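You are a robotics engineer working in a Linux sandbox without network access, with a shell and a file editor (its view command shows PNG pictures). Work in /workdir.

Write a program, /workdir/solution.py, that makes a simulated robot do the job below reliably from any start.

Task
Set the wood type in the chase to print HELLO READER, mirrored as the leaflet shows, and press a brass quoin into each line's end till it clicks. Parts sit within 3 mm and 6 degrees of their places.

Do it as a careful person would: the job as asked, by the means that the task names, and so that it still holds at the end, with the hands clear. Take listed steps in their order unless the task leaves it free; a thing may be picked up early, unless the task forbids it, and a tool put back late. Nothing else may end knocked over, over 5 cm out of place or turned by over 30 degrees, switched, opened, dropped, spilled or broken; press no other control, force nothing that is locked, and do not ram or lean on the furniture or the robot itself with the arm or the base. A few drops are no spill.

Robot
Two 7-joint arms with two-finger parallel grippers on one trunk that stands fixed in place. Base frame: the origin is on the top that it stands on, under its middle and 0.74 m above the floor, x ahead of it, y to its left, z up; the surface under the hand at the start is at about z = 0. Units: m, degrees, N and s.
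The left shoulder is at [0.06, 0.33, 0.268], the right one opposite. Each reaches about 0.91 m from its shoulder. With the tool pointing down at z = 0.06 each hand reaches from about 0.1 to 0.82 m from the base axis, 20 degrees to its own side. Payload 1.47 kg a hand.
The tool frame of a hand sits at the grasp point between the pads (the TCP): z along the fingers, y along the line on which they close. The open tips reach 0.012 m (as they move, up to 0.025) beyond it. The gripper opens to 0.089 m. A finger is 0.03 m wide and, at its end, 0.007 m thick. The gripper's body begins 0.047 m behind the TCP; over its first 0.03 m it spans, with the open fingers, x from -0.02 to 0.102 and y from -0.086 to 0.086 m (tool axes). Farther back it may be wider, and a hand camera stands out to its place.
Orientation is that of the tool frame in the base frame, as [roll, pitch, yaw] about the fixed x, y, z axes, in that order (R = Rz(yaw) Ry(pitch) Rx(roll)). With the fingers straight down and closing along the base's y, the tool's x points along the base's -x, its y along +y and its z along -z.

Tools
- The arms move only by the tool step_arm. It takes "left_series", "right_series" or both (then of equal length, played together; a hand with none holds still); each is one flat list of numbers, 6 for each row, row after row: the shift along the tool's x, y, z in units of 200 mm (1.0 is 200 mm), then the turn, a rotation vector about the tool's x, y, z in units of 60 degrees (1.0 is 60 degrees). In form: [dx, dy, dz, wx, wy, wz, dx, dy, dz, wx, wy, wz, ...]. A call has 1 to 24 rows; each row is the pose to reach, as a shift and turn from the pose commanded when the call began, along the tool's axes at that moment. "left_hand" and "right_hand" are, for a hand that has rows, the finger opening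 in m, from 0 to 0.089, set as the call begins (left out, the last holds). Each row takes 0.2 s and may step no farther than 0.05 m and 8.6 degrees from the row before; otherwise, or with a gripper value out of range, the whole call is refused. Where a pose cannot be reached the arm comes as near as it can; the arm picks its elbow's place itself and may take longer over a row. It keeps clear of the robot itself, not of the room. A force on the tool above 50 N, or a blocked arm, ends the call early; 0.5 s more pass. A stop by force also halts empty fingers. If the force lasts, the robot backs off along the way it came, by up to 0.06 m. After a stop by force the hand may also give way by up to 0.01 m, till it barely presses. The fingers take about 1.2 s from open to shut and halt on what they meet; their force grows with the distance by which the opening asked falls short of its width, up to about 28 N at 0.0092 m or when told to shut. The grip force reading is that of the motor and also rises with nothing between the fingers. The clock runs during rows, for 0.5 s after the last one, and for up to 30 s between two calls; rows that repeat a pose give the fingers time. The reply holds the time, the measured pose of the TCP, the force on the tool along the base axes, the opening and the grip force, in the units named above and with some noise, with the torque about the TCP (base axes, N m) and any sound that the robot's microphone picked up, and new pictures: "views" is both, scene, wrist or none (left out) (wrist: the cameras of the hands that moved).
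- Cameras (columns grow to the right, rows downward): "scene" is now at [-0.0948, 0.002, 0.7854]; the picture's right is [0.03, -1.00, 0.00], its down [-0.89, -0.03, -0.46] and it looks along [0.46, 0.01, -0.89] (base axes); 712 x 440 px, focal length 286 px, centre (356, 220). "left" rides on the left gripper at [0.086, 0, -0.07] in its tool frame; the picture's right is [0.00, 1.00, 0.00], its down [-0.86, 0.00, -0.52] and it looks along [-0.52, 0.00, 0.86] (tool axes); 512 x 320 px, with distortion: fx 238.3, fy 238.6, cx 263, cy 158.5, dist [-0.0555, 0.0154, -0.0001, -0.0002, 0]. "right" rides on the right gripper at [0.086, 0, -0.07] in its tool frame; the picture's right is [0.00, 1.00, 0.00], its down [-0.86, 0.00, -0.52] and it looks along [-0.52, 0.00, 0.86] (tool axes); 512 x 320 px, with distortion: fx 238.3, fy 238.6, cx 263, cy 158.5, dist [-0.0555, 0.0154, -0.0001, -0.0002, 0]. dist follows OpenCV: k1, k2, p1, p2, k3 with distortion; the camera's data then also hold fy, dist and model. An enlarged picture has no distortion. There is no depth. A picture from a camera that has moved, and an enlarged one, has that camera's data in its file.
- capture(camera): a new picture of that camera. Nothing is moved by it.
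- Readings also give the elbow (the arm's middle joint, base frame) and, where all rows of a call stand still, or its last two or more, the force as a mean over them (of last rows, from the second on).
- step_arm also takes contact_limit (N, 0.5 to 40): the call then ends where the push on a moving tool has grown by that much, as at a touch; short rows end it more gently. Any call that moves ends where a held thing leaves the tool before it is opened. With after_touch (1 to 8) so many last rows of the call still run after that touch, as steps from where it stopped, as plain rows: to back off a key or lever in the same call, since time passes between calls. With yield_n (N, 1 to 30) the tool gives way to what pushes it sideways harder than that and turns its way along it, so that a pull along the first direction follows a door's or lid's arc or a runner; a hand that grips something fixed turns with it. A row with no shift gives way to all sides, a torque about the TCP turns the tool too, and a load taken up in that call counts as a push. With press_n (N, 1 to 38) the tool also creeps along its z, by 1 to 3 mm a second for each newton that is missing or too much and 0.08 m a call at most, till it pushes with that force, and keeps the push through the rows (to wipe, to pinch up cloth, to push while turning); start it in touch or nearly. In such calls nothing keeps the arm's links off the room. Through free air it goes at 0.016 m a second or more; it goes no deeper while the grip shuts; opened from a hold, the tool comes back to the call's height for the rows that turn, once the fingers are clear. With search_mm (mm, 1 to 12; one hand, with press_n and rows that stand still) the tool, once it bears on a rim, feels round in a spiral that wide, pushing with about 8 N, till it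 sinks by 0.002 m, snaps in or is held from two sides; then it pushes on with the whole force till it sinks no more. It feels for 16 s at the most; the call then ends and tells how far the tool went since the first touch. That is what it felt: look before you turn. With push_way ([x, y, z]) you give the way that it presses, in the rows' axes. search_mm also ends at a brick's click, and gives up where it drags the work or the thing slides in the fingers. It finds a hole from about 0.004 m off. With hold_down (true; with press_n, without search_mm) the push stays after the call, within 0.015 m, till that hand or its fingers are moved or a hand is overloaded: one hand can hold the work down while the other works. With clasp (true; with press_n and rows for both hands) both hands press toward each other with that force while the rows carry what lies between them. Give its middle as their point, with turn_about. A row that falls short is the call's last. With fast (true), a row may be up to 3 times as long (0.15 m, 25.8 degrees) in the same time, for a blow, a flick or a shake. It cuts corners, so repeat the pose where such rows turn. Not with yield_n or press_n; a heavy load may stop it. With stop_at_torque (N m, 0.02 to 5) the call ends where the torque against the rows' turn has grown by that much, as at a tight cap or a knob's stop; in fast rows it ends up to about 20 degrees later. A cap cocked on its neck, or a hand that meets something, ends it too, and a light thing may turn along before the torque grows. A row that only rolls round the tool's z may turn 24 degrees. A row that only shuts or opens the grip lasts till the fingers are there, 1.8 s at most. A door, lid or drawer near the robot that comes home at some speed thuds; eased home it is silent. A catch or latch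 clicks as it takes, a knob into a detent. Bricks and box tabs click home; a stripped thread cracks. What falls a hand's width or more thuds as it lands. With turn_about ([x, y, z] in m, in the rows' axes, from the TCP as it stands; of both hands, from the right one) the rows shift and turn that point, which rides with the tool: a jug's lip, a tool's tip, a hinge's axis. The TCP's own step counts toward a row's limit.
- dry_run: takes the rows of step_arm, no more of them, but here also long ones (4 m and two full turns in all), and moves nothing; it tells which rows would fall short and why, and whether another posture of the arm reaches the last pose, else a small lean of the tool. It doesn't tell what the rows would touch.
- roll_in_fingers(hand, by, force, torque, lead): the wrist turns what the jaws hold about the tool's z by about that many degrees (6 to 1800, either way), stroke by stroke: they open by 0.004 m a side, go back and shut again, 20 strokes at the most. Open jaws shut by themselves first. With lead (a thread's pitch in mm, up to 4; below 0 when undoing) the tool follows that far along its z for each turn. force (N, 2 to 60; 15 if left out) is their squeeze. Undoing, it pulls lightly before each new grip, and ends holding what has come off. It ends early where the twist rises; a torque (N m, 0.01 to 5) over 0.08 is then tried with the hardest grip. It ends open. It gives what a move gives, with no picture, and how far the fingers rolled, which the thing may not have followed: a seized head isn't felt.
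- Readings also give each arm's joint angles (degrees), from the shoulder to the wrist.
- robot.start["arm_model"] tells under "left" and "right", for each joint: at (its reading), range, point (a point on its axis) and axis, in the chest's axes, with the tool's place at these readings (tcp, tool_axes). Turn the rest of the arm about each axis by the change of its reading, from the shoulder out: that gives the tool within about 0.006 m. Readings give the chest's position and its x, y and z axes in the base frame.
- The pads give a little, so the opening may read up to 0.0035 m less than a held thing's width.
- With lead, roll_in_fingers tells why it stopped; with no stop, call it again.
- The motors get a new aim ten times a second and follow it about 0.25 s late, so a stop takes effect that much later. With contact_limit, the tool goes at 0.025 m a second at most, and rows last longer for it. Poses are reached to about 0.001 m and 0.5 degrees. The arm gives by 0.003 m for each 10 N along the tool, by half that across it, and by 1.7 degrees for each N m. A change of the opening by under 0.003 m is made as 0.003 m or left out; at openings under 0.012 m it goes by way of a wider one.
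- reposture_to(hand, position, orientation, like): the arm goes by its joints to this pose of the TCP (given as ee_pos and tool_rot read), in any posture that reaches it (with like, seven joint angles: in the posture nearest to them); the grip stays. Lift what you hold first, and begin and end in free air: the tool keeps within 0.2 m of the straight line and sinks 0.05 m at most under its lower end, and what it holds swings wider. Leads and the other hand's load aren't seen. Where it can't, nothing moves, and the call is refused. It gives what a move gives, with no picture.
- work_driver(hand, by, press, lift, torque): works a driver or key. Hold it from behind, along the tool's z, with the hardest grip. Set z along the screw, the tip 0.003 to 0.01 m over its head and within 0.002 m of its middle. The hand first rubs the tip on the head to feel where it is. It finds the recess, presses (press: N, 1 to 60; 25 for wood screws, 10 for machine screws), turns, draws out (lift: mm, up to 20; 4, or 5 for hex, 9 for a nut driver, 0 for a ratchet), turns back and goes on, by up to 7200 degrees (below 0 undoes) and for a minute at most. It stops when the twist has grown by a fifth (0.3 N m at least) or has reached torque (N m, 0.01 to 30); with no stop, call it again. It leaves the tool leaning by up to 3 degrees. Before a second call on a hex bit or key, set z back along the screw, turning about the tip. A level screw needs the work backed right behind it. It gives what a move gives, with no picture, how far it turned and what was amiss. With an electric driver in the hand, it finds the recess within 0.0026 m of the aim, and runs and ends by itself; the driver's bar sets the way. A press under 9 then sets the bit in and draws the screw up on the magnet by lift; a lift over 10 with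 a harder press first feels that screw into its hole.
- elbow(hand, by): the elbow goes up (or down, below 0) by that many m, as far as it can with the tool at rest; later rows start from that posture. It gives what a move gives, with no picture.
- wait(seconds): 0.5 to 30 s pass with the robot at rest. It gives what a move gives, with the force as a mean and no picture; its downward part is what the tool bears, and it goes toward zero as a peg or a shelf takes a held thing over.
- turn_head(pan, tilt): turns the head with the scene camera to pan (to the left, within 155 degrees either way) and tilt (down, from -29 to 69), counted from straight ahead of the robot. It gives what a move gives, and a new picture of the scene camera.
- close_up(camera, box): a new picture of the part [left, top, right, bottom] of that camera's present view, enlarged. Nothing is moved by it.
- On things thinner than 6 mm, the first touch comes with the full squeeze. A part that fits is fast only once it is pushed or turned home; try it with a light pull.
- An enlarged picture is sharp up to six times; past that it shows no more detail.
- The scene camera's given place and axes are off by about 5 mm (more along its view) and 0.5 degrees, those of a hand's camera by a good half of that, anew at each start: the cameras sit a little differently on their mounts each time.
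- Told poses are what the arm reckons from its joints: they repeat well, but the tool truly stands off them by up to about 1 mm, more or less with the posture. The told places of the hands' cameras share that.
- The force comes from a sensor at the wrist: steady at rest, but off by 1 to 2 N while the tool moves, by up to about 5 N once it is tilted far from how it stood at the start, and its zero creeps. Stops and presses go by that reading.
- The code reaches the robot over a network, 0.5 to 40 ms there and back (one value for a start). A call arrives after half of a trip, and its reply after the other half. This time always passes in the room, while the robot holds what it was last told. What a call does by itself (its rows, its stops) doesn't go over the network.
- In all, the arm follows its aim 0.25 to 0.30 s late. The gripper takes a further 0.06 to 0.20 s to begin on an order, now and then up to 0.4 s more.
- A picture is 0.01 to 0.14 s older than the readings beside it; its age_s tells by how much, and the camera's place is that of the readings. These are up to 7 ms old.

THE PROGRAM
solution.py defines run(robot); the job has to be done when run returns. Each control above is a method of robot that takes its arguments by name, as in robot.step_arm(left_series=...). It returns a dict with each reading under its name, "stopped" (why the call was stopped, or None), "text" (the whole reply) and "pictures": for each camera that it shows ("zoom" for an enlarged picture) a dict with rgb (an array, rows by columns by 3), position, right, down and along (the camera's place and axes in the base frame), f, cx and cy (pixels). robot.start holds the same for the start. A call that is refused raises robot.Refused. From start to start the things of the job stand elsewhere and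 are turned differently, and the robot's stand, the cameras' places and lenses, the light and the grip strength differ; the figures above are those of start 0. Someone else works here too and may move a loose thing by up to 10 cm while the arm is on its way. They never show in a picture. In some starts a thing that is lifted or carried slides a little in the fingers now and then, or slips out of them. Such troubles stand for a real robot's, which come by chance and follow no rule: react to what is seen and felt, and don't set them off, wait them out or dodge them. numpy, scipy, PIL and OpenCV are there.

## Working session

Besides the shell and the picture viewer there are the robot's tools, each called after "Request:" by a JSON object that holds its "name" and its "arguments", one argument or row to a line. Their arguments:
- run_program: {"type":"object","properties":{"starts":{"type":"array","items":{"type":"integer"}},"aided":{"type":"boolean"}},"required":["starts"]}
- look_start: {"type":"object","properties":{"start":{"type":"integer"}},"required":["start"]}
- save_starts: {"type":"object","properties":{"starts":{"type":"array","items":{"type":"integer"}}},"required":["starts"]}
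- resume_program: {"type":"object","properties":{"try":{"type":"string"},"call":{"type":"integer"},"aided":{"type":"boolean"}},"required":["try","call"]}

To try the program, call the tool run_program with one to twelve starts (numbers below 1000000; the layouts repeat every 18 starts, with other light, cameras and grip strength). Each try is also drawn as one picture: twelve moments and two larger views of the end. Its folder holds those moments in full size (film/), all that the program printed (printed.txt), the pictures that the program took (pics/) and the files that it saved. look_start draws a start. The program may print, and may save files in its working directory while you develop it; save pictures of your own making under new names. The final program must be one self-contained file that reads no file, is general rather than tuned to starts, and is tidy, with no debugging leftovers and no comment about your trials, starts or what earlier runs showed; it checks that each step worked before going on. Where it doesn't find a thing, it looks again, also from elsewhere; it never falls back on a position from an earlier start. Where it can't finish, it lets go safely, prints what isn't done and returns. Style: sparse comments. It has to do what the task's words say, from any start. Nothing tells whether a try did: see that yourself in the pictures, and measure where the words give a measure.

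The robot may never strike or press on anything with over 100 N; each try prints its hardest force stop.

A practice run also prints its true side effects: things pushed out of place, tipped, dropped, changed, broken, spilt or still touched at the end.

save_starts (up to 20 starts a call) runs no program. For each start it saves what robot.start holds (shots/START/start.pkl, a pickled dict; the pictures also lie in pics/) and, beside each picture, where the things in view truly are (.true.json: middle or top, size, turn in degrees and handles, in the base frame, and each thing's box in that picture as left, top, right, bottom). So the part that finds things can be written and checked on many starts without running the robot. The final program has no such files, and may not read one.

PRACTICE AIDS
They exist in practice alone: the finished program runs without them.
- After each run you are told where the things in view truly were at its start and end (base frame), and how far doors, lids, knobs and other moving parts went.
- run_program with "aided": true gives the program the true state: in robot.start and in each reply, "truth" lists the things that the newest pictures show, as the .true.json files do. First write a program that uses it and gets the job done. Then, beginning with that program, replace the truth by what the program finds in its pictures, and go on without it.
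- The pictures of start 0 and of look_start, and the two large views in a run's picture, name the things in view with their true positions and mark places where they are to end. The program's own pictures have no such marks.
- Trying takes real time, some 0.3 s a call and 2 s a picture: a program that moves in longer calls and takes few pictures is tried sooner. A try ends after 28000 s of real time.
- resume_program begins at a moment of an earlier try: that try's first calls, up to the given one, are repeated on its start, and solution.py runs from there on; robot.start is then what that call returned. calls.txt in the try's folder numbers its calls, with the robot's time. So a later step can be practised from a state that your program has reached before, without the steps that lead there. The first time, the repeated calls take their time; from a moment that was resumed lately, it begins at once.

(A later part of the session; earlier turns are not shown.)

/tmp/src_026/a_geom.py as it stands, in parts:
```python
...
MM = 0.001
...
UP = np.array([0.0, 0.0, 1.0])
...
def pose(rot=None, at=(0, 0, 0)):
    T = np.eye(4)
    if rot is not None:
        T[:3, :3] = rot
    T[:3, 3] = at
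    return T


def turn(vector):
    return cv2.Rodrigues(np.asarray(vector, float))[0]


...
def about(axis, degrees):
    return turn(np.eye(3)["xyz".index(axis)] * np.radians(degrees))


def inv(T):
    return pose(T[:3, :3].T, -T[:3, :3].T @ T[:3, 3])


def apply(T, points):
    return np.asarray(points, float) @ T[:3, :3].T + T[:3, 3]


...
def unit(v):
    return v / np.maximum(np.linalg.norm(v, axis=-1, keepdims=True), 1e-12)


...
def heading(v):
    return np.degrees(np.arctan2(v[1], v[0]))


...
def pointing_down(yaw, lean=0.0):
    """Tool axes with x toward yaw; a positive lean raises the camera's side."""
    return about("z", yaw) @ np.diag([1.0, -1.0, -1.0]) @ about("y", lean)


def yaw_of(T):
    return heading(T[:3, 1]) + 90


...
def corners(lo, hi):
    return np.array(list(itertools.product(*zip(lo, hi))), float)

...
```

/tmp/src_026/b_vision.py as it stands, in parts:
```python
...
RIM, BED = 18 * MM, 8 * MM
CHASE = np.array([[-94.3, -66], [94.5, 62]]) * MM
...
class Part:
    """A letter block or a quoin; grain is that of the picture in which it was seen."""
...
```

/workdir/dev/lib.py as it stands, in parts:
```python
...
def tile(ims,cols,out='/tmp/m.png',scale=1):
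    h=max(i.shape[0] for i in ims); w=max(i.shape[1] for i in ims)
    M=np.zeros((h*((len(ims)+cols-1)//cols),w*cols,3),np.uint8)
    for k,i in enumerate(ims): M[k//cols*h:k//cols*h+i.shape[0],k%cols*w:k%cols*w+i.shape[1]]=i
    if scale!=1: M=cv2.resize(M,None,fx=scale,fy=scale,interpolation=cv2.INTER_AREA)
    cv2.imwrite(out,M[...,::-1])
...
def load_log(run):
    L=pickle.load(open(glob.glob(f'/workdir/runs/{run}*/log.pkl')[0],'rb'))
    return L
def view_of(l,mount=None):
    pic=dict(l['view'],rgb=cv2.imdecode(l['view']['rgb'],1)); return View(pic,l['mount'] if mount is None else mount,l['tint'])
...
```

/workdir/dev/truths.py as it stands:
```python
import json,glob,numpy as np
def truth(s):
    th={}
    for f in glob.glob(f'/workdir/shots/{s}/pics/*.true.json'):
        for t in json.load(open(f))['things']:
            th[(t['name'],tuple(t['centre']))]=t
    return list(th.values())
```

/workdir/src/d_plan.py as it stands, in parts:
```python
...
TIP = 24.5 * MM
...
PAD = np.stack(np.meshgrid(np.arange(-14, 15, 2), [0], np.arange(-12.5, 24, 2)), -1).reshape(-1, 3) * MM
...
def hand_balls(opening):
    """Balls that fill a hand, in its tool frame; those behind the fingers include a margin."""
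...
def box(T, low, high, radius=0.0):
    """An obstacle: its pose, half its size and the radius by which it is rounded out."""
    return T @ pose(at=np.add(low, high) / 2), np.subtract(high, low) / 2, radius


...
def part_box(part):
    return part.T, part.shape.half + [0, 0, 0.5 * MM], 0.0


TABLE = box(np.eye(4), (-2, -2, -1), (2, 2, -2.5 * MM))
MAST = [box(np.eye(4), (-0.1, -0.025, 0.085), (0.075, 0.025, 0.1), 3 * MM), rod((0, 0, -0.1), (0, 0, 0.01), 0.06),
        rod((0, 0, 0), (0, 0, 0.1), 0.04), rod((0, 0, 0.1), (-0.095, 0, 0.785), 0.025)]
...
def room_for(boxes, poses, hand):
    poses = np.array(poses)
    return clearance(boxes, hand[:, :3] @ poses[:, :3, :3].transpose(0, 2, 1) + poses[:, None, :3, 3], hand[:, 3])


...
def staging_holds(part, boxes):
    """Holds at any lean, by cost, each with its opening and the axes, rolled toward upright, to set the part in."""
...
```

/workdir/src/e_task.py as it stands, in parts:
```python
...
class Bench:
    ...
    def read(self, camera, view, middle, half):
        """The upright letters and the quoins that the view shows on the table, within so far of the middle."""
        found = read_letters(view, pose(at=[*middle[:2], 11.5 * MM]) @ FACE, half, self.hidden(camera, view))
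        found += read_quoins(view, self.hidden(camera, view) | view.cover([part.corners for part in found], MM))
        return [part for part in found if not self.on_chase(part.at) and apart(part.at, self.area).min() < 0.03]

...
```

```bash
cd /workdir && cat dev/lib.py dev/mock.py dev/plan_test.py; grep -n "def read_quoins" -A48 src/b_vision.py
```

```text
import glob,pickle,time,sys,json
for f in sorted(glob.glob('/workdir/src/[a-y]_*.py')): exec(compile(open(f).read(),f,'exec'))
sys.path.insert(0,'/workdir/dev')
from truths import truth
np.set_printoptions(precision=2,suppress=True,linewidth=200)
I4=np.eye(4)
def mount_of(d): return pose(turn(np.array(d[3:])/1000),np.array(d[:3])/1000)
M0=dict(left=mount_of([1.36,1.57,0.22,-5.47,-3.41,2.01]),right=mount_of([1.03,-1.31,-2.41,-2.67,-2.26,-6.46]))
def draw(im,view,outline,T,col=(255,0,0)):
    k=outline.facing(apply(inv(T),view.eye))
    for p in view.project(apply(T,outline.points[k])):
        if view.inside(p): im[int(round(p[1])),int(round(p[0]))]=col
def label(im,view,P,txt,col=(0,255,0)):
    p=view.project(P); cv2.putText(im,txt,(int(p[0])+8,int(p[1])-8),0,0.4,col,1,cv2.LINE_AA)
def tile(ims,cols,out='/tmp/m.png',scale=1):
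    h=max(i.shape[0] for i in ims); w=max(i.shape[1] for i in ims)
    M=np.zeros((h*((len(ims)+cols-1)//cols),w*cols,3),np.uint8)
    for k,i in enumerate(ims): M[k//cols*h:k//cols*h+i.shape[0],k%cols*w:k%cols*w+i.shape[1]]=i
    if scale!=1: M=cv2.resize(M,None,fx=scale,fy=scale,interpolation=cv2.INTER_AREA)
    cv2.imwrite(out,M[...,::-1])
def load_pic(path):
    j=json.load(open(path.replace('.png','.json'))); j['rgb']=cv2.imread(path)[...,::-1].copy(); return j
def load_log(run):
    L=pickle.load(open(glob.glob(f'/workdir/runs/{run}*/log.pkl')[0],'rb'))
    return L
def view_of(l,mount=None):
    pic=dict(l['view'],rgb=cv2.imdecode(l['view']['rgb'],1)); return View(pic,l['mount'] if mount is None else mount,l['tint'])
def fingers_of(l,o):
    y=o/2/MM; pieces=(((-15,y,-14),(15,y+7,24.5)),((-8,y,-25),(8,y+14,17)),((-9,y,-60),(9,y+30,-20)))
    return [apply(l['tool'],corners(*p)*[1,s,1]*MM) for p in pieces for s in (-1,1)]
from lib import *
import os
os.makedirs('/tmp/mock',exist_ok=True); os.chdir('/tmp/mock')
class Refused(Exception): pass
class Robot:
    Refused=Refused
    def __init__(s,start):
        s.start=pickle.load(open(f'/workdir/shots/{start}/start.pkl','rb')); s.st=dict(s.start)
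        s.K={h:Kinematics(s.start,h) for h in HANDS}; s.q={h:np.radians(s.start[h+'_joint angles']) for h in HANDS}
        s.T={h:s.K[h].forward(s.q[h])[0] for h in HANDS}; s.calls=0; s.width=None
    def state(s,stopped=None):
        for h in HANDS:
            s.st[h+'_ee_pos']=s.T[h][:3,3].tolist(); s.st[h+'_tool_rot']=Rotation.from_matrix(s.T[h][:3,:3]).as_euler('xyz',degrees=True).tolist(); s.st[h+'_joint angles']=np.degrees(s.q[h]).tolist()
        s.st.update(stopped=stopped,text='click',heard='snap'); s.calls+=1
        return dict(s.st)
    def step_arm(s,**o):
        for h in HANDS:
            if h+'_series' in o:
                rows=np.array(o[h+'_series']).reshape(-1,6); assert len(rows)<=24
                path=[s.T[h]@pose(turn(np.radians(r[3:]*60)),r[:3]*0.2) for r in rows]
                for A,B in zip([s.T[h]]+path,path):
                    d,a=gap(A,B); assert d<=0.05 and a<=8.6,(d,a)
                f=s.K[h].follow(s.q[h],path)
                if f is None:
                    import traceback; n=max(k for k in range(len(path)) if k==0 or s.K[h].follow(s.q[h],path[:k])); print('   mock: unreachable',[x.name for x in traceback.extract_stack()][-6:-1],n,len(path),np.degrees(s.K[h].follow(s.q[h],path[:n])[0]).round(),path[n][:3,3]); return s.state('blocked')
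                s.q[h]=f[0]; s.T[h]=path[-1]; s.st['time_s']+=0.5+0.2*len(rows)
                if h+'_hand' in o:
                    want=o[h+'_hand']; shut=s.width is not None and want<s.width-0.005
                    s.st[h+'_opening']=s.width if shut else want; s.st[h+'_gripper_force']=25 if shut else 0
        return s.state()
    def reposture_to(s,hand,position,orientation,like):
        s.q[hand]=np.radians(like); s.T[hand]=pose(Rotation.from_euler('xyz',orientation,degrees=True).as_matrix(),position); s.st['time_s']+=5
        print('   leap',hand,np.round(position,2),np.round(like)); return s.state()
    def dry_run(s,**o): return dict(text='ok')
    def elbow(s,hand,by):
        K=s.K[hand]; q=s.q[hand]
        for _ in range(200):
            T,p,a=K.forward(q); J=np.vstack([np.cross(a,T[:3,3]-p).T,a.T]); n=np.linalg.svd(J)[2][-1]
            z=[K.forward(q+n*d)[1][3,2] for d in (-0.02,0,0.02)]
            if np.argmax(z)==1: break
            f=K.follow(q+n*0.02*(np.argmax(z)-1),[s.T[hand]])
            if f is None: break
            q=f[0]
        s.q[hand]=q; return s.state()
from mock import *
import sys
OYAW=float(os.environ.get('OYAW',0))
def true_parts(s):
    out=[]
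    for t in truth(s):
        n=t['name'].split()
        if 'block' in n: out.append(Part(n[1].upper(),SHAPES[n[1].upper()].resting(about('z',t['yaw']),t['centre']),1,0.0003))
        if 'quoin' in n:
            foot=about('z',t['yaw'])[:,0]; out.append(Part(QUOIN,SHAPES[QUOIN].resting(np.array([UP,np.cross(-foot,UP),-foot]).T,t['centre']),1,0.0003))
    if s==11 and not any(p.kind=='O' for p in out): out.append(Part('O',SHAPES['O'].resting(about('z',OYAW),(float(os.environ.get('OX',-0.116)),float(os.environ.get('OY',0.019)))),1,0.0003))
    return out
class Mock(Job):
    def find_chase(s):
        views={'scene':View(s.body.robot.start['pictures']['scene'],I4)}; v=views['scene']
        s.chase,q=max([fit_outline(v,CHASE_OUTLINE,T,ON_TABLE,(8,5,3)) for T in chase_guesses(v)],key=lambda f:f[1]); return views
    def calibrate(s,hand):
        s.use(hand); middle=apply(s.chase,UP*RIM); n=[]
        for goal in s.calibration_poses(hand):
            if len(n)<3 and s.travel(hand,goal,hand_balls(OPEN),opening=OPEN): n.append(round(yaw_of(goal)))
        s.note.append('%s%s'%(hand[0],n))
    def settle_in(s):
        s.eyes.look=lambda *a: View(s.body.robot.start['pictures']['scene'],I4); Job.settle_in(s)
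    def search(s,point=None):
        if s.truth: s.parts,s.truth=s.truth,None
    def approach(s,move):
        s.use(move.hand); s.body.robot.width=move.width
        if not s.travel(move.hand,move.pick@HOVER,hand_balls(move.opening),[move.pick],move.part,move.opening): s.failures+=[(move.hand,move.pick)]*2; s.note.append('NOWAY'); return False
        s.note.append('%s%s%s'%(move.part.kind[0],move.hand[0],'' if move.rolled is None else '*%.0f'%np.degrees(np.arcsin(move.pick[2,0])))+('' if move.opening-move.width>0.01 else 'n'))
        return True
    def glide_to(s,hand,goal,shape,*a,**k):
        f=s.body.follow
        def spy(h,path,*b,**kw):
            if s.held:
                z=max((T@inv(s.held.hold))[2,3] for T in path)
                if z>0.1: s.note.append('^%.0f'%(z*100))  # HEIGHTS
            return f(h,path,*b,**kw)
        s.body.follow=spy
        try: return Job.glide_to(s,hand,goal,shape,*a,**k)
        finally: s.body.follow=f
    def sight(s,move,place): return s.chase
    def check_place(s,hand,place): place.part=Part(place.kind,s.chase@place.T)
    def proofread(s,row):
        line=apply(s.chase,rectangle(SLOTS[row],0.03)); hand=s.hands_for(line.mean(0))[0]
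        if not any(s.aim(hand,line.mean(0),[y],(15,0),0.26) for y in yaw_of(s.body.tool(hand))+np.array([0,90,180,270])): s.note.append('NOPROOF')
        return []
    def advance(s,place):
        if not any(p.kind==place.kind for p in s.parts): place.part=Part(place.kind,s.chase@place.T); s.note.append('-'); return
        t=time.time(); Job.advance(s,place)
        if time.time()-t>5: s.note.append('(%.0fs)'%(time.time()-t))
if __name__=='__main__':
  for s in map(int,sys.argv[1:]) if len(sys.argv)>1 else range(18):
    r=Robot(s); j=Mock(r); j.truth=true_parts(s); j.note=[]; t=time.time()
    try: j.do(); j.use(None)
    except Trouble as e: j.note.append('TROUBLE %s'%e)
    print(s,' '.join(j.note),'| %.0fs calls %d sim %.0f'%(time.time()-t,r.calls,r.st['time_s']),flush=True)
552:def read_quoins(view, hidden):
553-    parts = []
554-    for mask, hull in find_patches(view, hidden, 0.22):
555-        red, green, blue = view.rgb[mask].mean(0)
556-        if green - blue > 0.4 * (red - blue) and view.inside(hull, 2).all():
557-            parts.append(fit_quoin(view, hull))
558-    return [part for part in parts if part.score > 0.4]
559-
560-
561-class Silhouette:
562-    """A patch's hull in one view; whole marks the directions in which nothing cuts it short."""
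563-
564-    def __init__(self, view, hull, hidden):
565-        self.view, self.hidden = view, hidden
566-        self.extents, self.ray = extents(hull), unit(view.cast(centre_of(hull), 0) - view.eye)
567-        cut = cv2.dilate(hidden.view(np.uint8), disc(3), borderValue=1)
568-        self.whole = sample(cut, hull[(hull @ COMPASS.T).argmax(0)]) == 0
569-
570-    def misses(self, points):
571-        """By how many mm the hull reaches beyond these corners, in each direction."""
572-        beyond = (self.extents - extents(self.view.project(points))) * self.view.grain(points.reshape(-1, 3)[0]) / MM
573-        return np.where(self.whole, beyond, np.maximum(beyond, 0))
574-
575-
576-def meeting_point(silhouettes):
577-    across = [np.eye(3) - np.outer(seen.ray, seen.ray) for seen in silhouettes]
578-    return np.linalg.solve(sum(across), sum(square @ seen.view.eye for square, seen in zip(across, silhouettes)))
579-
580-
581-def face_evidence(kind, T, silhouettes):
582-    """Speaks for a pose whose face shows the letter, and against one whose face should show it and does not."""
583-    face = T @ FACE
584-    views = [seen.view for seen in silhouettes if unit(seen.view.eye - face[:3, 3]) @ T[:3, 2] > 0.35]
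585-    if kind == QUOIN or not views:
586-        return 0.0
587-    return 2 * (max(fit_face(view, kind, T, freedom((1, 1, 0), (0, 0, 2)), 1.0).score for view in views) - 0.7)
588-
589-
590-def fit_tumbled(kind, silhouettes):
591-    """Fits a part that may lie any way to its silhouettes, then to its edges and its face."""
592-    shape, free = SHAPES[kind], freedom((8, 8, 8), (25, 25, 25))
593-
594-    def misses(points):
595-        return np.concatenate([seen.misses(points) for seen in silhouettes], axis=-1)
596-
597-    def misfit(points):
598-        return np.log1p(misses(points) ** 2).mean(-1)
599-
600-    def settled(T):
```

```bash
cd /workdir && grep -n "TUMBLED\|TROUBLE\|SABOTAGE" runs/027_start116/trace.txt | tail -14 | cut -c1-200; echo; grep -n "TUMBLED\|TROUBLE\|SABOTAGE" runs/027_start128/trace.txt | tail -12 | cut -c1-200; echo; grep -n "TUMBLED\|TROUBLE\|SABOTAGE" runs/027_start123/trace.txt | tail -8 | cut -c1-200
```

```text
315:[486 p113 t566] TROUBLE let fall
328:[504 p123 t589] TUMBLED quoin (286.9 21.0 18.6 y-171.5) [ -0.  -0. -10.] 0.697
365:[592 p128 t690] SABOTAGE the R of READER chase (270.9 112.5 92.4 y53.4)
366:[594 p128 t693] TROUBLE let fall
379:[613 p138 t716] TUMBLED R (206.4 84.9 12.2 y175.3) [-10.    0.    0.3] 1.139
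420:[671 p157 t785] SABOTAGE the E of READER table (249.3 24.1 72.8 y-144.3)
421:[673 p157 t788] TROUBLE let fall
434:[693 p167 t809] TUMBLED E (224.2 43.1 12.4 y-7.0) [ -0.3   0.2 -10. ] 0.835
459:[733 p172 t858] SABOTAGE the A of READER hover (291.3 61.1 86.0 y-91.5)
460:[735 p172 t860] TROUBLE let fall
473:[750 p182 t876] TUMBLED A (294.3 53.9 25.5 y-89.7) [ 0.1 -3.7  9.3] 1.345
475:[756 p182 t885] TROUBLE none can be reached
476:[757 p182 t885] TROUBLE none can be reached
477:[758 p182 t885] TROUBLE none can be reached

371:[671 p138 t785] TROUBLE let fall
384:[689 p148 t801] TUMBLED E (246.8 -121.5 22.7 y44.9) [ 6.8  0.1 -7.3] 0.678
417:[770 p154 t894] SABOTAGE the A of READER chase (226.7 -153.6 79.9 y-179.1)
418:[772 p154 t896] TROUBLE let fall
431:[793 p164 t916] TUMBLED A (207.6 -201.3 11.9 y-65.0) [ -0.3   0.1 -10. ] 0.849
455:[838 p167 t968] TROUBLE stopped on the way: stopped in row 3 (right hand): the held thing left the tool; the commanded pose is now the measured one
477:[871 p173 t1005] SABOTAGE the D of READER hover (252.6 -122.7 83.2 y-47.5)
478:[873 p173 t1008] TROUBLE let fall
491:[892 p183 t1026] TUMBLED D (257.2 -124.7 25.2 y-50.2) [ 0.3 -4.   9.1] 1.277
493:[899 p183 t1038] TROUBLE none can be reached
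494:[900 p183 t1038] TROUBLE none can be reached
495:[901 p183 t1038] TROUBLE none can be reached

563:[959 p214 t1088] TROUBLE let fall
576:[981 p224 t1110] TUMBLED A (446.6 -310.8 14.3 y-107.0) [10.  -0.1  0.2] 1.143
725:[1222 p297 t1388] SABOTAGE the D of READER type (352.9 -138.2 82.5 y160.2)
726:[1224 p297 t1390] TROUBLE let fall
739:[1244 p307 t1412] TUMBLED D (410.2 -81.7 13.4 y123.7) [-10.   -0.    0.2] 0.963
871:[1436 p381 t1640] TROUBLE none is in sight
988:[1585 p453 t1818] TROUBLE none is in sight
1104:[1738 p524 t2005] TROUBLE none is in sight
```

```bash
cd /workdir && sed -n 1,110p src/b_vision.py
```

```text
# ---------------------------------------------------------------- the things

LINES = ("HELLO", "READER")
QUOIN = "quoin"
LENGTH = 30 * MM
RELIEF = 1.5 * MM
WIDTH = {kind: width * MM for kind, width in dict(
    H=26.1, E=21.1, L=19.5, O=24.45, R=23.6, A=27.2, D=25.3, F=20.3, B=22.8, P=22.2, quoin=16).items()}

# The mirrored letters as seen from above, in 0.1 mm; "|" begins a counter.
GLYPHS = {
    "H": """-110 119 -5 119 -5 70 -19 68 -19 27 19 27 19 68 5 70 5 119 110 119 110 70 97 68 97 -68 110 -70
            110 -119 5 -119 5 -70 19 -68 19 -19 -19 -19 -19 -68 -5 -70 -5 -119 -110 -119 -110 -70 -97 -68
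            -97 68 -110 70""",
    "E": """-85 119 85 119 85 70 73 68 73 -68 85 -70 85 -119 -85 -119 -85 -19 -28 -19 -28 -68 3 -68 3 -15
            -19 -15 -19 21 3 21 3 68 -28 68 -28 27 -85 27""",
    "L": """-28 119 77 119 77 70 65 68 65 -68 77 -70 77 -119 -77 -119 -77 -42 -28 -42 -28 -68 -6 -68 -6 68
            -28 70""",
    "O": """0 119 58 104 90 68 102 12 102 -12 90 -68 58 -104 0 -119 -58 -104 -90 -68 -102 -12 -102 12 -90 68
            -58 104 | 0 68 13 63 20 45 20 -45 13 -63 0 -68 -13 -63 -20 -45 -20 45 -13 63""",
    "R": """97 119 97 70 84 68 84 -68 97 -70 97 -119 -3 -119 -3 -70 13 -68 13 -20 -8 -21 -16 -34 -16 -119
            -97 -119 -97 -70 -86 -68 -83 -30 -75 -18 -62 -7 -75 7 -84 26 -86 64 -78 91 -62 108 -30 119
            | 13 69 13 20 -8 20 -15 29 -15 58 -7 68""",
    "A": """-54 119 54 119 103 -69 116 -70 116 -119 15 -119 15 -70 30 -68 26 -45 -9 -45 -15 -68 0 -70 0 -119
            -116 -119 -116 -70 -103 -69 | 7 49 19 -11 -5 -11""",
    "D": """106 119 106 70 93 68 93 -68 106 -70 106 -119 -20 -119 -62 -104 -79 -88 -95 -60 -104 -20 -104 20
            -95 62 -80 88 -62 104 -20 119 | 16 68 16 -68 -4 -68 -15 -62 -20 -48 -20 48 -15 62 -4 68""",
    "F": """-81 119 81 119 81 70 68 68 68 -68 81 -70 81 -119 -44 -119 -44 -70 -8 -68 -8 -17 -48 -17 -48 18
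            -8 18 -8 68 -33 68 -33 40 -81 40""",
    "B": """93 119 93 70 80 68 80 -68 93 -70 93 -119 -30 -119 -62 -108 -83 -91 -92 -68 -92 -40 -85 -21 -72 -9
            -48 1 -67 13 -83 33 -88 55 -84 86 -65 109 -35 119 | 10 68 10 20 -8 21 -17 35 -17 53 -8 67
            | 10 -17 10 -68 -8 -67 -20 -50 -20 -32 -7 -17""",
    "P": """90 119 90 70 77 68 77 -68 90 -70 90 -119 -19 -119 -19 -70 5 -68 5 -22 -38 -21 -72 -6 -82 6 -89 27
            -89 66 -81 91 -65 109 -30 119 | 5 68 5 18 -7 21 -15 36 -14 56 -6 67""",
}

# The chase's frame lies on the table: x to the right along the lines, y away from its label.
RIM, BED = 18 * MM, 8 * MM
CHASE = np.array([[-94.3, -66], [94.5, 62]]) * MM
SLOTS = np.array([[[-64.2, 10.5], [64.2, 41.5]], [[-79.85, -41.5], [79.85, -10.5]]]) * MM
PLATES = np.array([[[-61.7, 13], [-49.7, 39]], [[-77.35, -39], [-65.35, -13]]]) * MM
LABEL = np.array([[-52, -59], [52, -48]]) * MM

# The leaflet's frame lies at the middle of its foot. Its page leans back and bears three dark drawings.
PAGE = pose(about("x", 58.5), [0, 0, 2 * MM])
SHEET = np.array([[-213, 0], [213, 0], [213, 303], [-213, 303]]) * MM
DRAWINGS = np.array([[[-189, 231], [-113, 221], [-120, 175], [-195, 186]],
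                     [[-78, 113], [34, 100], [23, 29], [-89, 43]],
                     [[71, 102], [183, 102], [183, 28], [71, 28]]]) * MM
LEAFLET_DEPTH = 193 * MM


def rectangle(span, z):
    (x0, y0), (x1, y1) = span
    return np.array([[x0, y0, z], [x1, y0, z], [x1, y1, z], [x0, y1, z]])


def sides(ring):
    return list(zip(ring, np.roll(ring, -1, 0)))


class Outline:
    """Points along a thing's edges, each with its edge's direction and the normals of its two faces."""

    def __init__(self, edges, spacing):
        rows = []
        for a, b, *normals in edges:
            count = max(1, round(np.linalg.norm(b - a) / spacing))
            rows += [[a + (b - a) * (i + 0.5) / count, unit(b - a), *(normals or (UP, UP))] for i in range(count)]
        rows = np.array(rows)
        self.points, self.tangents, self.normals = rows[:, 0], rows[:, 1], rows[:, 2:]

    def facing(self, eye):
        return (np.einsum("nki,ni->nk", self.normals, unit(eye - self.points)) > 0.08).any(1)


class Shape:
    """A letter block or a quoin: a prism along y, with its origin in the middle and z toward its face."""

    def __init__(self, kind):
        x = WIDTH[kind] / 2 / MM
        right = [(6, -10), (x, -4), (x, 9.7)] if kind == QUOIN else [(x, -11.5), (x, 10)]
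        profile = np.array(right + [(-x, z) for x, z in right[::-1]]) * MM
        near, far = (np.insert(profile, 1, y, axis=1) for y in (-LENGTH / 2, LENGTH / 2))
        along = np.array([0.0, 1.0, 0.0])
        faces = [unit(np.cross(b - a, along)) * -1 for a, b in sides(near)]
        edges = [(near[i], far[i], faces[i - 1], faces[i]) for i in range(len(near))]
        for ring, normal in ((near, -along), (far, along)):
            edges += [(a, b, face, normal) for (a, b), face in zip(sides(ring), faces)]
        self.corners = np.vstack([near, far])
        self.outline = Outline(edges, 1.5 * MM)
        self.half = np.array([x * MM, LENGTH / 2, -profile[0, 1]])
        self.bulk = np.vstack([self.corners, UP * self.half])

    def resting(self, rot, xy, level=0.0):
        return pose(rot, [*xy[:2], level - (self.bulk @ rot[2]).min()])


SHAPES = {kind: Shape(kind) for kind in WIDTH}
HALF_TURN = pose(about("z", 180))
FACE = pose(at=[0, 0, 11.5 * MM - RELIEF / 2])
CHASE_OUTLINE = Outline(sum((sides(rectangle(span, RIM)) for span in (CHASE, *SLOTS)), [])
                        + sum((sides(rectangle(span, BED + 0.5 * MM)) for span in PLATES), []), 4 * MM)
LEAFLET_OUTLINE = Outline(sum((sides(apply(PAGE, np.insert(ring, 2, 0, axis=1))) for ring in (SHEET, *DRAWINGS)), []),
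                          20 * MM)
LEAFLET = np.vstack([apply(PAGE, np.insert(SHEET, 2, 0, axis=1)),
                     rectangle([SHEET[0], [SHEET[1, 0], LEAFLET_DEPTH]], 0)])
```

```bash
cd /workdir/dev && cat > tilt.py <<'EOF'
from lib import *
for run in ('027_start116','027_start128'):
    L=load_log(run)
    ex=[l['examine'] for l in L if 'examine' in l][-1]
    C=ex['chase']
    print(run, 'chase', C[:3,3]*1000, yaw_of(C))
    for k,T in ex['set']: print('  set',k,(inv(C)@T)[:3,3]*1000)
    print('  parts',[(k,(T[:2,3]*1000).round()) for k,T in ex['parts']])
    print(ex['missing'], ex['point'])
EOF
python tilt.py; tail -25 ../runs/027_start116/printed.txt | cut -c1-200; ls ../runs/027_start116 ../runs/027_start116/film
```

```text
027_start116 chase [318.63  69.4    0.  ] 90.07838992256055
  set H [51.15 26.   19.5 ]
  set E [27.55 26.   19.5 ]
  set L [ 7.25 26.   19.5 ]
  set L [-12.25  26.    19.5 ]
  set O [-34.22  26.    19.5 ]
  set quoin [-55.32  26.    18.5 ]
  set R [ 68.05 -26.    19.5 ]
  set E [ 45.7 -26.   19.5]
  parts [('F', array([ 254., -215.])), ('B', array([247., 236.])), ('quoin', array([199.,  39.])), ('R', array([206.,  85.])), ('P', array([387., 293.])), ('D', array([454.,  30.])), ('E', array([224.,  43.]))]
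Counter({'A': 1}) [0.29 0.06 0.03]
027_start128 chase [ 281.42 -113.04    0.  ] 134.57349214453617
  set H [51.15 26.   19.5 ]
  set E [27.55 26.   19.5 ]
  set L [ 7.25 26.   19.5 ]
  set L [-12.25  26.    19.5 ]
  set O [-34.23  26.    19.5 ]
  set quoin [-55.32  26.    18.5 ]
  set R [ 68.05 -26.    19.5 ]
  set E [ 45.7 -26.   19.5]
  set A [ 21.55 -26.    19.5 ]
  parts [('F', array([ 435., -361.])), ('B', array([119., -40.])), ('P', array([172.,  96.])), ('quoin', array([326.,  15.])), ('E', array([197.,  15.])), ('R', array([ 207., -236.]))]
Counter({'D': 1}) [ 0.25 -0.12  0.02]
the H of HELLO: let fall
the E of HELLO: the grip missed
the E of HELLO: let fall
the E of HELLO: the fingers met something
the L of HELLO: let fall
the L of HELLO: let fall
the O of HELLO: let fall
the quoin of HELLO: let fall
the R of READER: let fall
the E of READER: let fall
the A of READER: let fall
the A of READER: none can be reached
the A of READER: none can be reached
the A of READER: none can be reached
Stopped: the A of READER could not be set
Not done: the A of READER, the D of READER, the E of READER, the R of READER, the quoin of READER
../runs/027_start116:
calls.txt
film
film.png
log.pkl
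pics
printed.txt
solution.py
trace.txt

../runs/027_start116/film:
00_0s.png
01_45s.png
02_77s.png
03_118s.png
04_148s.png
05_212s.png
06_269s.png
07_378s.png
08_469s.png
09_654s.png
10_765s.png
11_885s.png
```

```bash
cd /workdir/dev && cat > tilt.py <<'EOF'
from lib import *
CASES={}
for run,kind,at,yaw,row2 in (('027_start116','A',(294.3,53.9,25.5),-89.7,(0.01,-0.37,0.93)),('027_start128','D',(257.2,-124.7,25.2),-50.2,(0.03,-0.40,0.91))):
    L=load_log(run)
    ex=[l['examine'] for l in L if 'examine' in l][-1]
    C=ex['chase']
    rot=about('z',yaw)@about('x',np.degrees(np.arcsin(row2[1])))
    part=Part(kind,pose(rot,np.array(at)/1000),1,0.0003)
    print(run,heading(C[:3,0]),'in chase',(inv(C)@part.T)[:3,3]*1000,(inv(C)@part.T)[:3,:3].round(2).tolist())
    scenery=[TABLE,*MAST,box(C,(*CHASE[0],-1),(*CHASE[1],RIM-2.5*MM)),box(C,(-0.116,-0.012,-1),(0.116,0.012,0.012))]
    boxes=scenery+[part_box(Part(k,T)) for k,T in ex['set']+ex['parts']]
    CASES[run]=(part,boxes,ex)
    t=time.time(); hs=staging_holds(part,boxes)
    print(len(hs),'holds %.1fs'%(time.time()-t))
    for c,h,o,r in hs[:6]: print('   %.2f'%c,h[:3,3]*1000,h[:3,1].round(1),h[:3,2].round(2),o)
EOF
python tilt.py
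```

```text
027_start116 -89.92161007743945 in chase [ 15.47 -24.35  25.5 ] [[1.0, -0.0, -0.0], [0.0, 0.93, 0.37], [0.0, -0.37, 0.93]]
0 holds 0.6s
027_start128 -45.426507855463825 in chase [ -8.69 -25.44  25.2 ] [[1.0, 0.08, 0.03], [-0.08, 0.91, 0.4], [0.0, -0.4, 0.92]]
0 holds 0.6s
```

```bash
cd /workdir/dev && python - <<'EOF'
from lib import *
ims=[]
for run in ('027_start116','027_start128'):
    L=load_log(run)
    idx=[i for i,l in enumerate(L) if 'view' in l][-4:]
    for i in idx[:3]:
        v=view_of(L[i]); ims.append(v.rgb.astype(np.uint8))
tile(ims,3,scale=0.75)
print([i.shape for i in ims])
EOF
```

```text
Traceback (most recent call last):
  File "<stdin>", line 7, in <module>
  File "/workdir/dev/lib.py", line 27, in view_of
    pic=dict(l['view'],rgb=cv2.imdecode(l['view']['rgb'],1)); return View(pic,l['mount'] if mount is None else mount,l['tint'])
                                        ~~~~~~~~~^^^^^^^
TypeError: 'NoneType' object is not subscriptable
```

```bash
cd /workdir/dev && cat > tilt2.py <<'EOF'
exec(open('tilt.py').read())
for run,(part,boxes,ex) in CASES.items():
  print(run)
  C=ex['chase']
  for axis,side in itertools.product((0,1),(1,)):
    line,width=side*part.T[:3,axis],2*part.shape.half[axis]
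    yaw,across,level_line=heading(line)+90,np.arange(3)!=axis,unit(line*[1,1,0])
    full=Rotation.align_vectors([line],[level_line])[0].as_rotvec()
    for share in (1,0.5,0):
      bank=turn(full*share)
      for lean in (0,20,-20):
        rot=bank@pointing_down(yaw,lean)
        low=part.corners[:,2].min()+15*MM*abs(rot[2,0])
        out=[]
        for spare in (12,6,3):
          best=None
          w=2*np.abs(part.T[:3,:3].T@rot[:,1])@part.shape.half
          for rise in (1.5,6,11,14,16,18,21,24,26,31):
            for aside in range(-16,17,4):
              tip=UP*(low+rise*MM-part.at[2])+about('z',yaw)[:,0]*aside*MM
              pick=pose(rot,part.at+bank@tip-rot[:,2]*TIP); hold=inv(part.T)@pick
              ov=4*(np.abs(apply(hold,PAD))<part.shape.half)[:,across].all(1).sum()
              room=room_for(boxes,[pick],hand_balls(round(w+spare*MM,3)))[0]
              if room>0.5*MM and (best is None or ov>best[0]): best=(int(ov),rise,aside,round(room*1000,1))
          out.append(best)
        if any(o and o[0]>0 for o in out): print('  axis',axis,'bank',share,'lean',lean,out)
        if axis==0 and share<1: break
EOF
python tilt2.py | cut -c1-170
```

```text
027_start116 -89.92161007743945 in chase [ 15.47 -24.35  25.5 ] [[1.0, -0.0, -0.0], [0.0, 0.93, 0.37], [0.0, -0.37, 0.93]]
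0 holds 0.6s
027_start128 -45.426507855463825 in chase [ -8.69 -25.44  25.2 ] [[1.0, 0.08, 0.03], [-0.08, 0.91, 0.4], [0.0, -0.4, 0.92]]
0 holds 0.7s
027_start116
  axis 0 bank 1 lean 0 [(64, 26, -8, np.float64(2.3)), (64, 26, -8, np.float64(2.3)), (64, 26, -8, np.float64(2.4))]
  axis 0 bank 1 lean 20 [(52, 24, 4, np.float64(1.1)), (52, 24, 4, np.float64(1.1)), (52, 24, 4, np.float64(1.2))]
  axis 0 bank 1 lean -20 [(60, 24, -16, np.float64(1.1)), (60, 24, -16, np.float64(1.1)), (60, 24, -16, np.float64(1.2))]
  axis 0 bank 0.5 lean 0 [(64, 26, -8, np.float64(2.3)), (64, 26, -8, np.float64(2.3)), (64, 26, -8, np.float64(2.4))]
  axis 0 bank 0 lean 0 [(64, 26, -8, np.float64(2.3)), (64, 26, -8, np.float64(2.3)), (64, 26, -8, np.float64(2.4))]
  axis 1 bank 1 lean 20 [(0, 31, -16, np.float64(1.5)), (8, 26, 0, np.float64(1.0)), (8, 26, 0, np.float64(1.8))]
  axis 1 bank 1 lean -20 [(0, 31, -16, np.float64(1.6)), (8, 26, -16, np.float64(1.0)), (8, 26, -16, np.float64(1.8))]
  axis 1 bank 0.5 lean 0 [(52, 26, 0, np.float64(2.2)), (104, 24, 0, np.float64(1.6)), (144, 21, 4, np.float64(0.5))]
  axis 1 bank 0.5 lean 20 [(76, 21, 4, np.float64(1.4)), (76, 21, 4, np.float64(2.7)), (156, 18, 4, np.float64(1.3))]
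  axis 1 bank 0.5 lean -20 [(76, 21, -12, np.float64(1.4)), (76, 21, -12, np.float64(2.6)), (156, 18, -4, np.float64(1.3))]
  axis 1 bank 0 lean 0 [(260, 18, 0, np.float64(1.0)), (312, 16, 0, np.float64(1.0)), (364, 14, 0, np.float64(0.9))]
  axis 1 bank 0 lean 20 [(280, 14, 4, np.float64(1.3)), (360, 11, 4, np.float64(0.5)), (360, 11, 4, np.float64(1.6))]
  axis 1 bank 0 lean -20 [(280, 14, -4, np.float64(1.3)), (360, 11, -4, np.float64(0.5)), (360, 11, -4, np.float64(1.6))]
027_start128
  axis 0 bank 1 lean 0 [(68, 26, -8, np.float64(1.7)), (68, 26, -8, np.float64(1.7)), (68, 26, -8, np.float64(1.7))]
  axis 0 bank 1 lean 20 [(68, 24, 4, np.float64(0.5)), (68, 24, 4, np.float64(0.5)), (68, 24, 4, np.float64(0.5))]
  axis 0 bank 1 lean -20 [(60, 24, -16, np.float64(0.5)), (60, 24, -16, np.float64(0.5)), (60, 24, -16, np.float64(0.5))]
  axis 0 bank 0.5 lean 0 [(68, 26, -8, np.float64(1.7)), (68, 26, -8, np.float64(1.7)), (68, 26, -8, np.float64(1.7))]
  axis 0 bank 0 lean 0 [(68, 26, -8, np.float64(1.7)), (68, 26, -8, np.float64(1.7)), (68, 26, -8, np.float64(1.7))]
  axis 1 bank 1 lean 20 [(0, 31, -16, np.float64(2.5)), (0, 31, -16, np.float64(3.9)), (8, 26, 4, np.float64(0.5))]
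  axis 1 bank 1 lean -20 [(0, 31, -16, np.float64(2.5)), (0, 31, -16, np.float64(3.8)), (8, 26, -16, np.float64(0.9))]
  axis 1 bank 0.5 lean 0 [(52, 26, 0, np.float64(1.1)), (104, 24, 0, np.float64(1.1)), (280, 14, -8, np.float64(0.5))]
  axis 1 bank 0.5 lean 20 [(64, 21, 0, np.float64(0.5)), (84, 21, 4, np.float64(2.1)), (184, 16, 0, np.float64(0.5))]
  axis 1 bank 0.5 lean -20 [(80, 21, -12, np.float64(0.6)), (112, 18, -16, np.float64(0.6)), (172, 16, -12, np.float64(0.7))]
  axis 1 bank 0 lean 0 [(312, 18, 0, np.float64(0.8)), (364, 16, 0, np.float64(1.1)), (432, 11, -4, np.float64(0.5))]
  axis 1 bank 0 lean 20 [(276, 14, 4, np.float64(1.1)), (356, 11, 4, np.float64(0.7)), (356, 11, 4, np.float64(1.9))]
  axis 1 bank 0 lean -20 [(276, 14, -4, np.float64(1.0)), (356, 11, -4, np.float64(0.6)), (356, 11, -4, np.float64(1.8))]
```

```bash
cd /workdir && sed -n 95,256p src/c_arm.py; grep -n "^class Part" -A32 src/b_vision.py; grep -n "^def levelled" -A10 src/*.py
```

```text
    def force(self, hand):
        return np.array(self.state[hand + "_contact_force"])

    def rows(self, hand, path):
        back, rows, last = inv(self.tool(hand)), [], np.zeros(3)
        for T in path:
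            step = back @ T
            short = np.degrees(rotvec(step[:3, :3]))
            last = min(short, short - 360 * unit(short), key=lambda way: np.linalg.norm(way - last))
            rows.append([*map(float, step[:3, 3] / 0.2), *map(float, last / 60)])
        return rows

    def step(self, hand, rows, opening=None, **options):
        options[hand + "_series"] = [value for row in rows for value in row]
        if opening is not None:
            options[hand + "_hand"] = float(opening)
        try:
            self.state = self.robot.step_arm(**options)
        except self.robot.Refused as refusal:
            raise Trouble(str(refusal)) from None
        self.clicked |= any(sound in str(self.state.get("heard")) for sound in ("click", "snap"))
        if self.state["stopped"] and "contact_limit" not in options: log("  STOP", self.state["stopped"], self.force(hand))  #D
        if "heard" in self.state: log("  heard", self.state["heard"])  #D
        return self.state["stopped"]

    def follow(self, hand, path, opening=None, **options):
        """Plays the path; returns why it was stopped, or None."""
        path = list(path)
        while path:
            here = self.tool(hand)
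            distance, angle = gap(here, path[0])
            if distance > 0.048 or angle > 8:
                path[:1] = glide(here, path[0])
            count = len(list(itertools.takewhile(lambda T: gap(here, T)[1] < 165, path[:24])))
            stopped = self.step(hand, self.rows(hand, path[:count]), opening, **options)
            if stopped:
                return stopped
            distance, angle = gap(self.tool(hand), path[count - 1])
            if "press_n" not in options and (distance > 0.006 or angle > 4):
                return "fell short"
            path, opening = path[count:], None
        return None

    def go(self, hand, *goals, step=0.04, **options):
        stops = [self.tool(hand), *goals]
        return self.follow(hand, sum((glide(A, B, step) for A, B in zip(stops, goals)), []), **options)

    def leap(self, hand, stops):
        """Lets the robot find its own way to each pose and posture, if it can; gives whether it got to the last."""
        for T, posture in stops:
            angles = Rotation.from_matrix(T[:3, :3]).as_euler("xyz", degrees=True)
            with contextlib.suppress(self.robot.Refused):
                self.state = self.robot.reposture_to(hand=hand, position=T[:3, 3].tolist(), orientation=angles.tolist(),
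                                                     like=np.degrees(posture).tolist())
                if self.state["stopped"]:
                    raise Hindered("stopped on the way: " + self.state["stopped"])
            log("  leap", T, np.degrees(self.joints(hand)).round(), gap(self.tool(hand), T)[0] < 0.01)  #D
        return gap(self.tool(hand), stops[-1][0])[0] < 0.01

    def fingers(self, hand):
        """Convex point sets that enclose the fingers."""
        y = self.opening(hand) / 2 / MM
        pieces = (((-15, y, -14), (15, y + 7, 24.5)), ((-8, y, -25), (8, y + 14, 17)), ((-9, y, -60), (9, y + 30, -20)))
        return [apply(self.tool(hand), corners(*piece) * [1, side, 1] * MM) for piece in pieces for side in (-1, 1)]

    def grip(self, hand, opening):
        if abs(self.opening(hand) - opening) > 2 * MM:
            self.step(hand, [[0.0] * 6], opening)

    def holds(self, hand, width):
        return self.state[hand + "_gripper_force"] > 8 and -3.8 * MM < self.opening(hand) - width < 1.5 * MM

    def reaches(self, hand, path):
        """Asks the robot itself whether it can pass these poses."""
        keep = [self.tool(hand)]
        for T, following in zip(path, path[1:] + [None]):
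            if following is not None:
                done, ahead = T[:3, 3] - keep[-1][:3, 3], following[:3, 3] - T[:3, 3]
                bends = np.linalg.norm(unit(done) - unit(ahead)) > 0.2 and np.linalg.norm(done) > 0.002
                if not bends and gap(keep[-1], T)[1] < 45:
                    continue
            keep.append(T)
        try:
            reply = self.robot.dry_run(**{hand + "_series": sum(self.rows(hand, keep[1:25]), [])})
        except self.robot.Refused:
            return True
        if "fall short" in reply["text"]: log("DRY", reply["text"])  #D
        return "fall short" not in reply["text"]

    def raise_elbow(self, hand):
        shoulder, elbow, wrist = self.arms[hand].forward(self.joints(hand))[1][[1, 3, 5]]
        if abs(unit(np.cross(wrist - shoulder, UP)) @ (elbow - shoulder)) > 0.03:
            with contextlib.suppress(self.robot.Refused):
                self.state = self.robot.elbow(hand=hand, by=0.4)


class Eyes:
    """The cameras, with what has been learnt of their mounts and colour casts."""

    def __init__(self, body):
        self.body = body
        self.lenses = dict(body.state["pictures"])
        self.mounts = {camera: np.eye(4) for camera in CAMERAS}
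        self.tints = dict.fromkeys(CAMERAS)
        self.in_tool = {hand: inv(body.tool(hand)) @ camera_pose(self.lenses[hand]) for hand in HANDS}

    def size(self, camera):
        return np.array(self.lenses[camera]["rgb"].shape[1::-1])

    def place(self, camera):
        return self.body.tool(camera) @ self.in_tool[camera] if camera in HANDS else camera_pose(self.lenses[camera])

    def pixels(self, camera, points):
        """Where the points lie in the camera's own, distorted picture, and how far off they are."""
        lens, local = self.lenses[camera], apply(inv(self.place(camera)), points)
        flat = local[:, :2] / np.maximum(local[:, 2:], 0.01)
        square = np.minimum((flat ** 2).sum(1, keepdims=True), 2)
        k1, k2 = lens.get("dist", (0, 0))[:2]
        return flat * (1 + k1 * square + k2 * square ** 2) * lens["f"] + [lens["cx"], lens["cy"]], local[:, 2]

    def zoom(self, camera, middle, factor):
        span = self.size(camera) / np.clip(factor, 1, 6)
        corner = np.clip(middle - span / 2, 0, self.size(camera) - span)
        reply = self.body.robot.close_up(camera=camera, box=[int(round(v)) for v in (*corner, *(corner + span))])
        view = View(reply["pictures"]["zoom"], self.mounts[camera], self.tints[camera])
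        keep(view=reply["pictures"]["zoom"], camera=camera, mount=self.mounts[camera], tint=self.tints[camera], tool=self.body.tool(camera) if camera in HANDS else None, truth=reply.get("truth"))  #D
        return view

    def wide(self, camera):
        self.tints[camera] = None
        view = self.zoom(camera, self.size(camera) / 2, 1)
        self.tints[camera] = view.tint
        return view

    def look(self, camera, points):
        pixels, _ = self.pixels(camera, points)
        factor = np.min(self.size(camera) / np.ptp(pixels, axis=0))
        return self.zoom(camera, (pixels.min(0) + pixels.max(0)) / 2, factor)

    def tiles(self, camera, points):
        """Overlapping enlargements that show these points at about a millimetre to the pixel."""
        pixels, depths = self.pixels(camera, points)
        size = self.size(camera)
        seen = ((pixels > 0) & (pixels < size)).all(1)
        if not seen.any():
            return
        pixels, grain = pixels[seen], np.percentile(depths[seen], 70) / self.lenses[camera]["f"]
        factor = np.clip(grain / (1.15 * MM), 1, 6)
        inner = size / factor - 0.05 / grain
        counts = np.ceil((np.ptp(pixels, axis=0) + 1) / inner)
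        cell = (np.ptp(pixels, axis=0) + 1) / counts
        for index in np.unique((pixels - pixels.min(0)) // cell, axis=0):
            yield self.zoom(camera, pixels.min(0) + (index + 0.5) * cell, np.min(size / (cell + 0.05 / grain)))

    def viewpoint(self, hand, point, yaw, lean, distance):
        """The tool's pose that brings the point to the middle of its camera's picture."""
        rot = pointing_down(yaw, lean)
        return pose(rot, point - rot @ apply(self.in_tool[hand], UP * distance))

    def turn_head(self, pan, tilt):
        self.body.state = self.body.robot.turn_head(pan=pan, tilt=tilt)
        self.lenses["scene"] = self.body.state["pictures"]["scene"]
111:class Part:
112-    """A letter block or a quoin; grain is that of the picture in which it was seen."""
113-
114-    def __init__(self, kind, T, score=0.0, grain=np.inf):
115-        self.kind, self.T, self.score, self.grain = kind, T, score, grain
116-        self.shape = SHAPES[kind]
117-
118-    @property
119-    def at(self):
120-        return self.T[:3, 3]
121-
122-    @property
123-    def upright(self):
124-        return self.T[2, 2] > 0.995
125-
126-    @property
127-    def flat(self):
128-        return np.abs(self.T[2, :3]).max() > 0.995
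129-
130-    @property
131-    def corners(self):
132-        return apply(self.T, self.shape.corners)
133-
134-    @property
135-    def face(self):
136-        return apply(self.T, self.shape.corners[self.shape.corners[:, 2] > 0])
137-
138-    @property
139-    def symmetric(self):
140-        return self.kind in ("O", QUOIN)
141-
142-
143-# ---------------------------------------------------------------- pictures
src/a_geom.py:79:def levelled(rot):
src/a_geom.py-80-    """These axes, tipped till the steepest of them is vertical."""
src/a_geom.py-81-    steepest = rot[:, np.abs(rot[2]).argmax()]
src/a_geom.py-82-    return Rotation.align_vectors([UP * np.sign(steepest[2])], [steepest])[0].as_matrix() @ rot
src/a_geom.py-83-
src/a_geom.py-84-
src/a_geom.py-85-def heading(v):
src/a_geom.py-86-    return np.degrees(np.arctan2(v[1], v[0]))
src/a_geom.py-87-
src/a_geom.py-88-
src/a_geom.py-89-def wrap(degrees):
```

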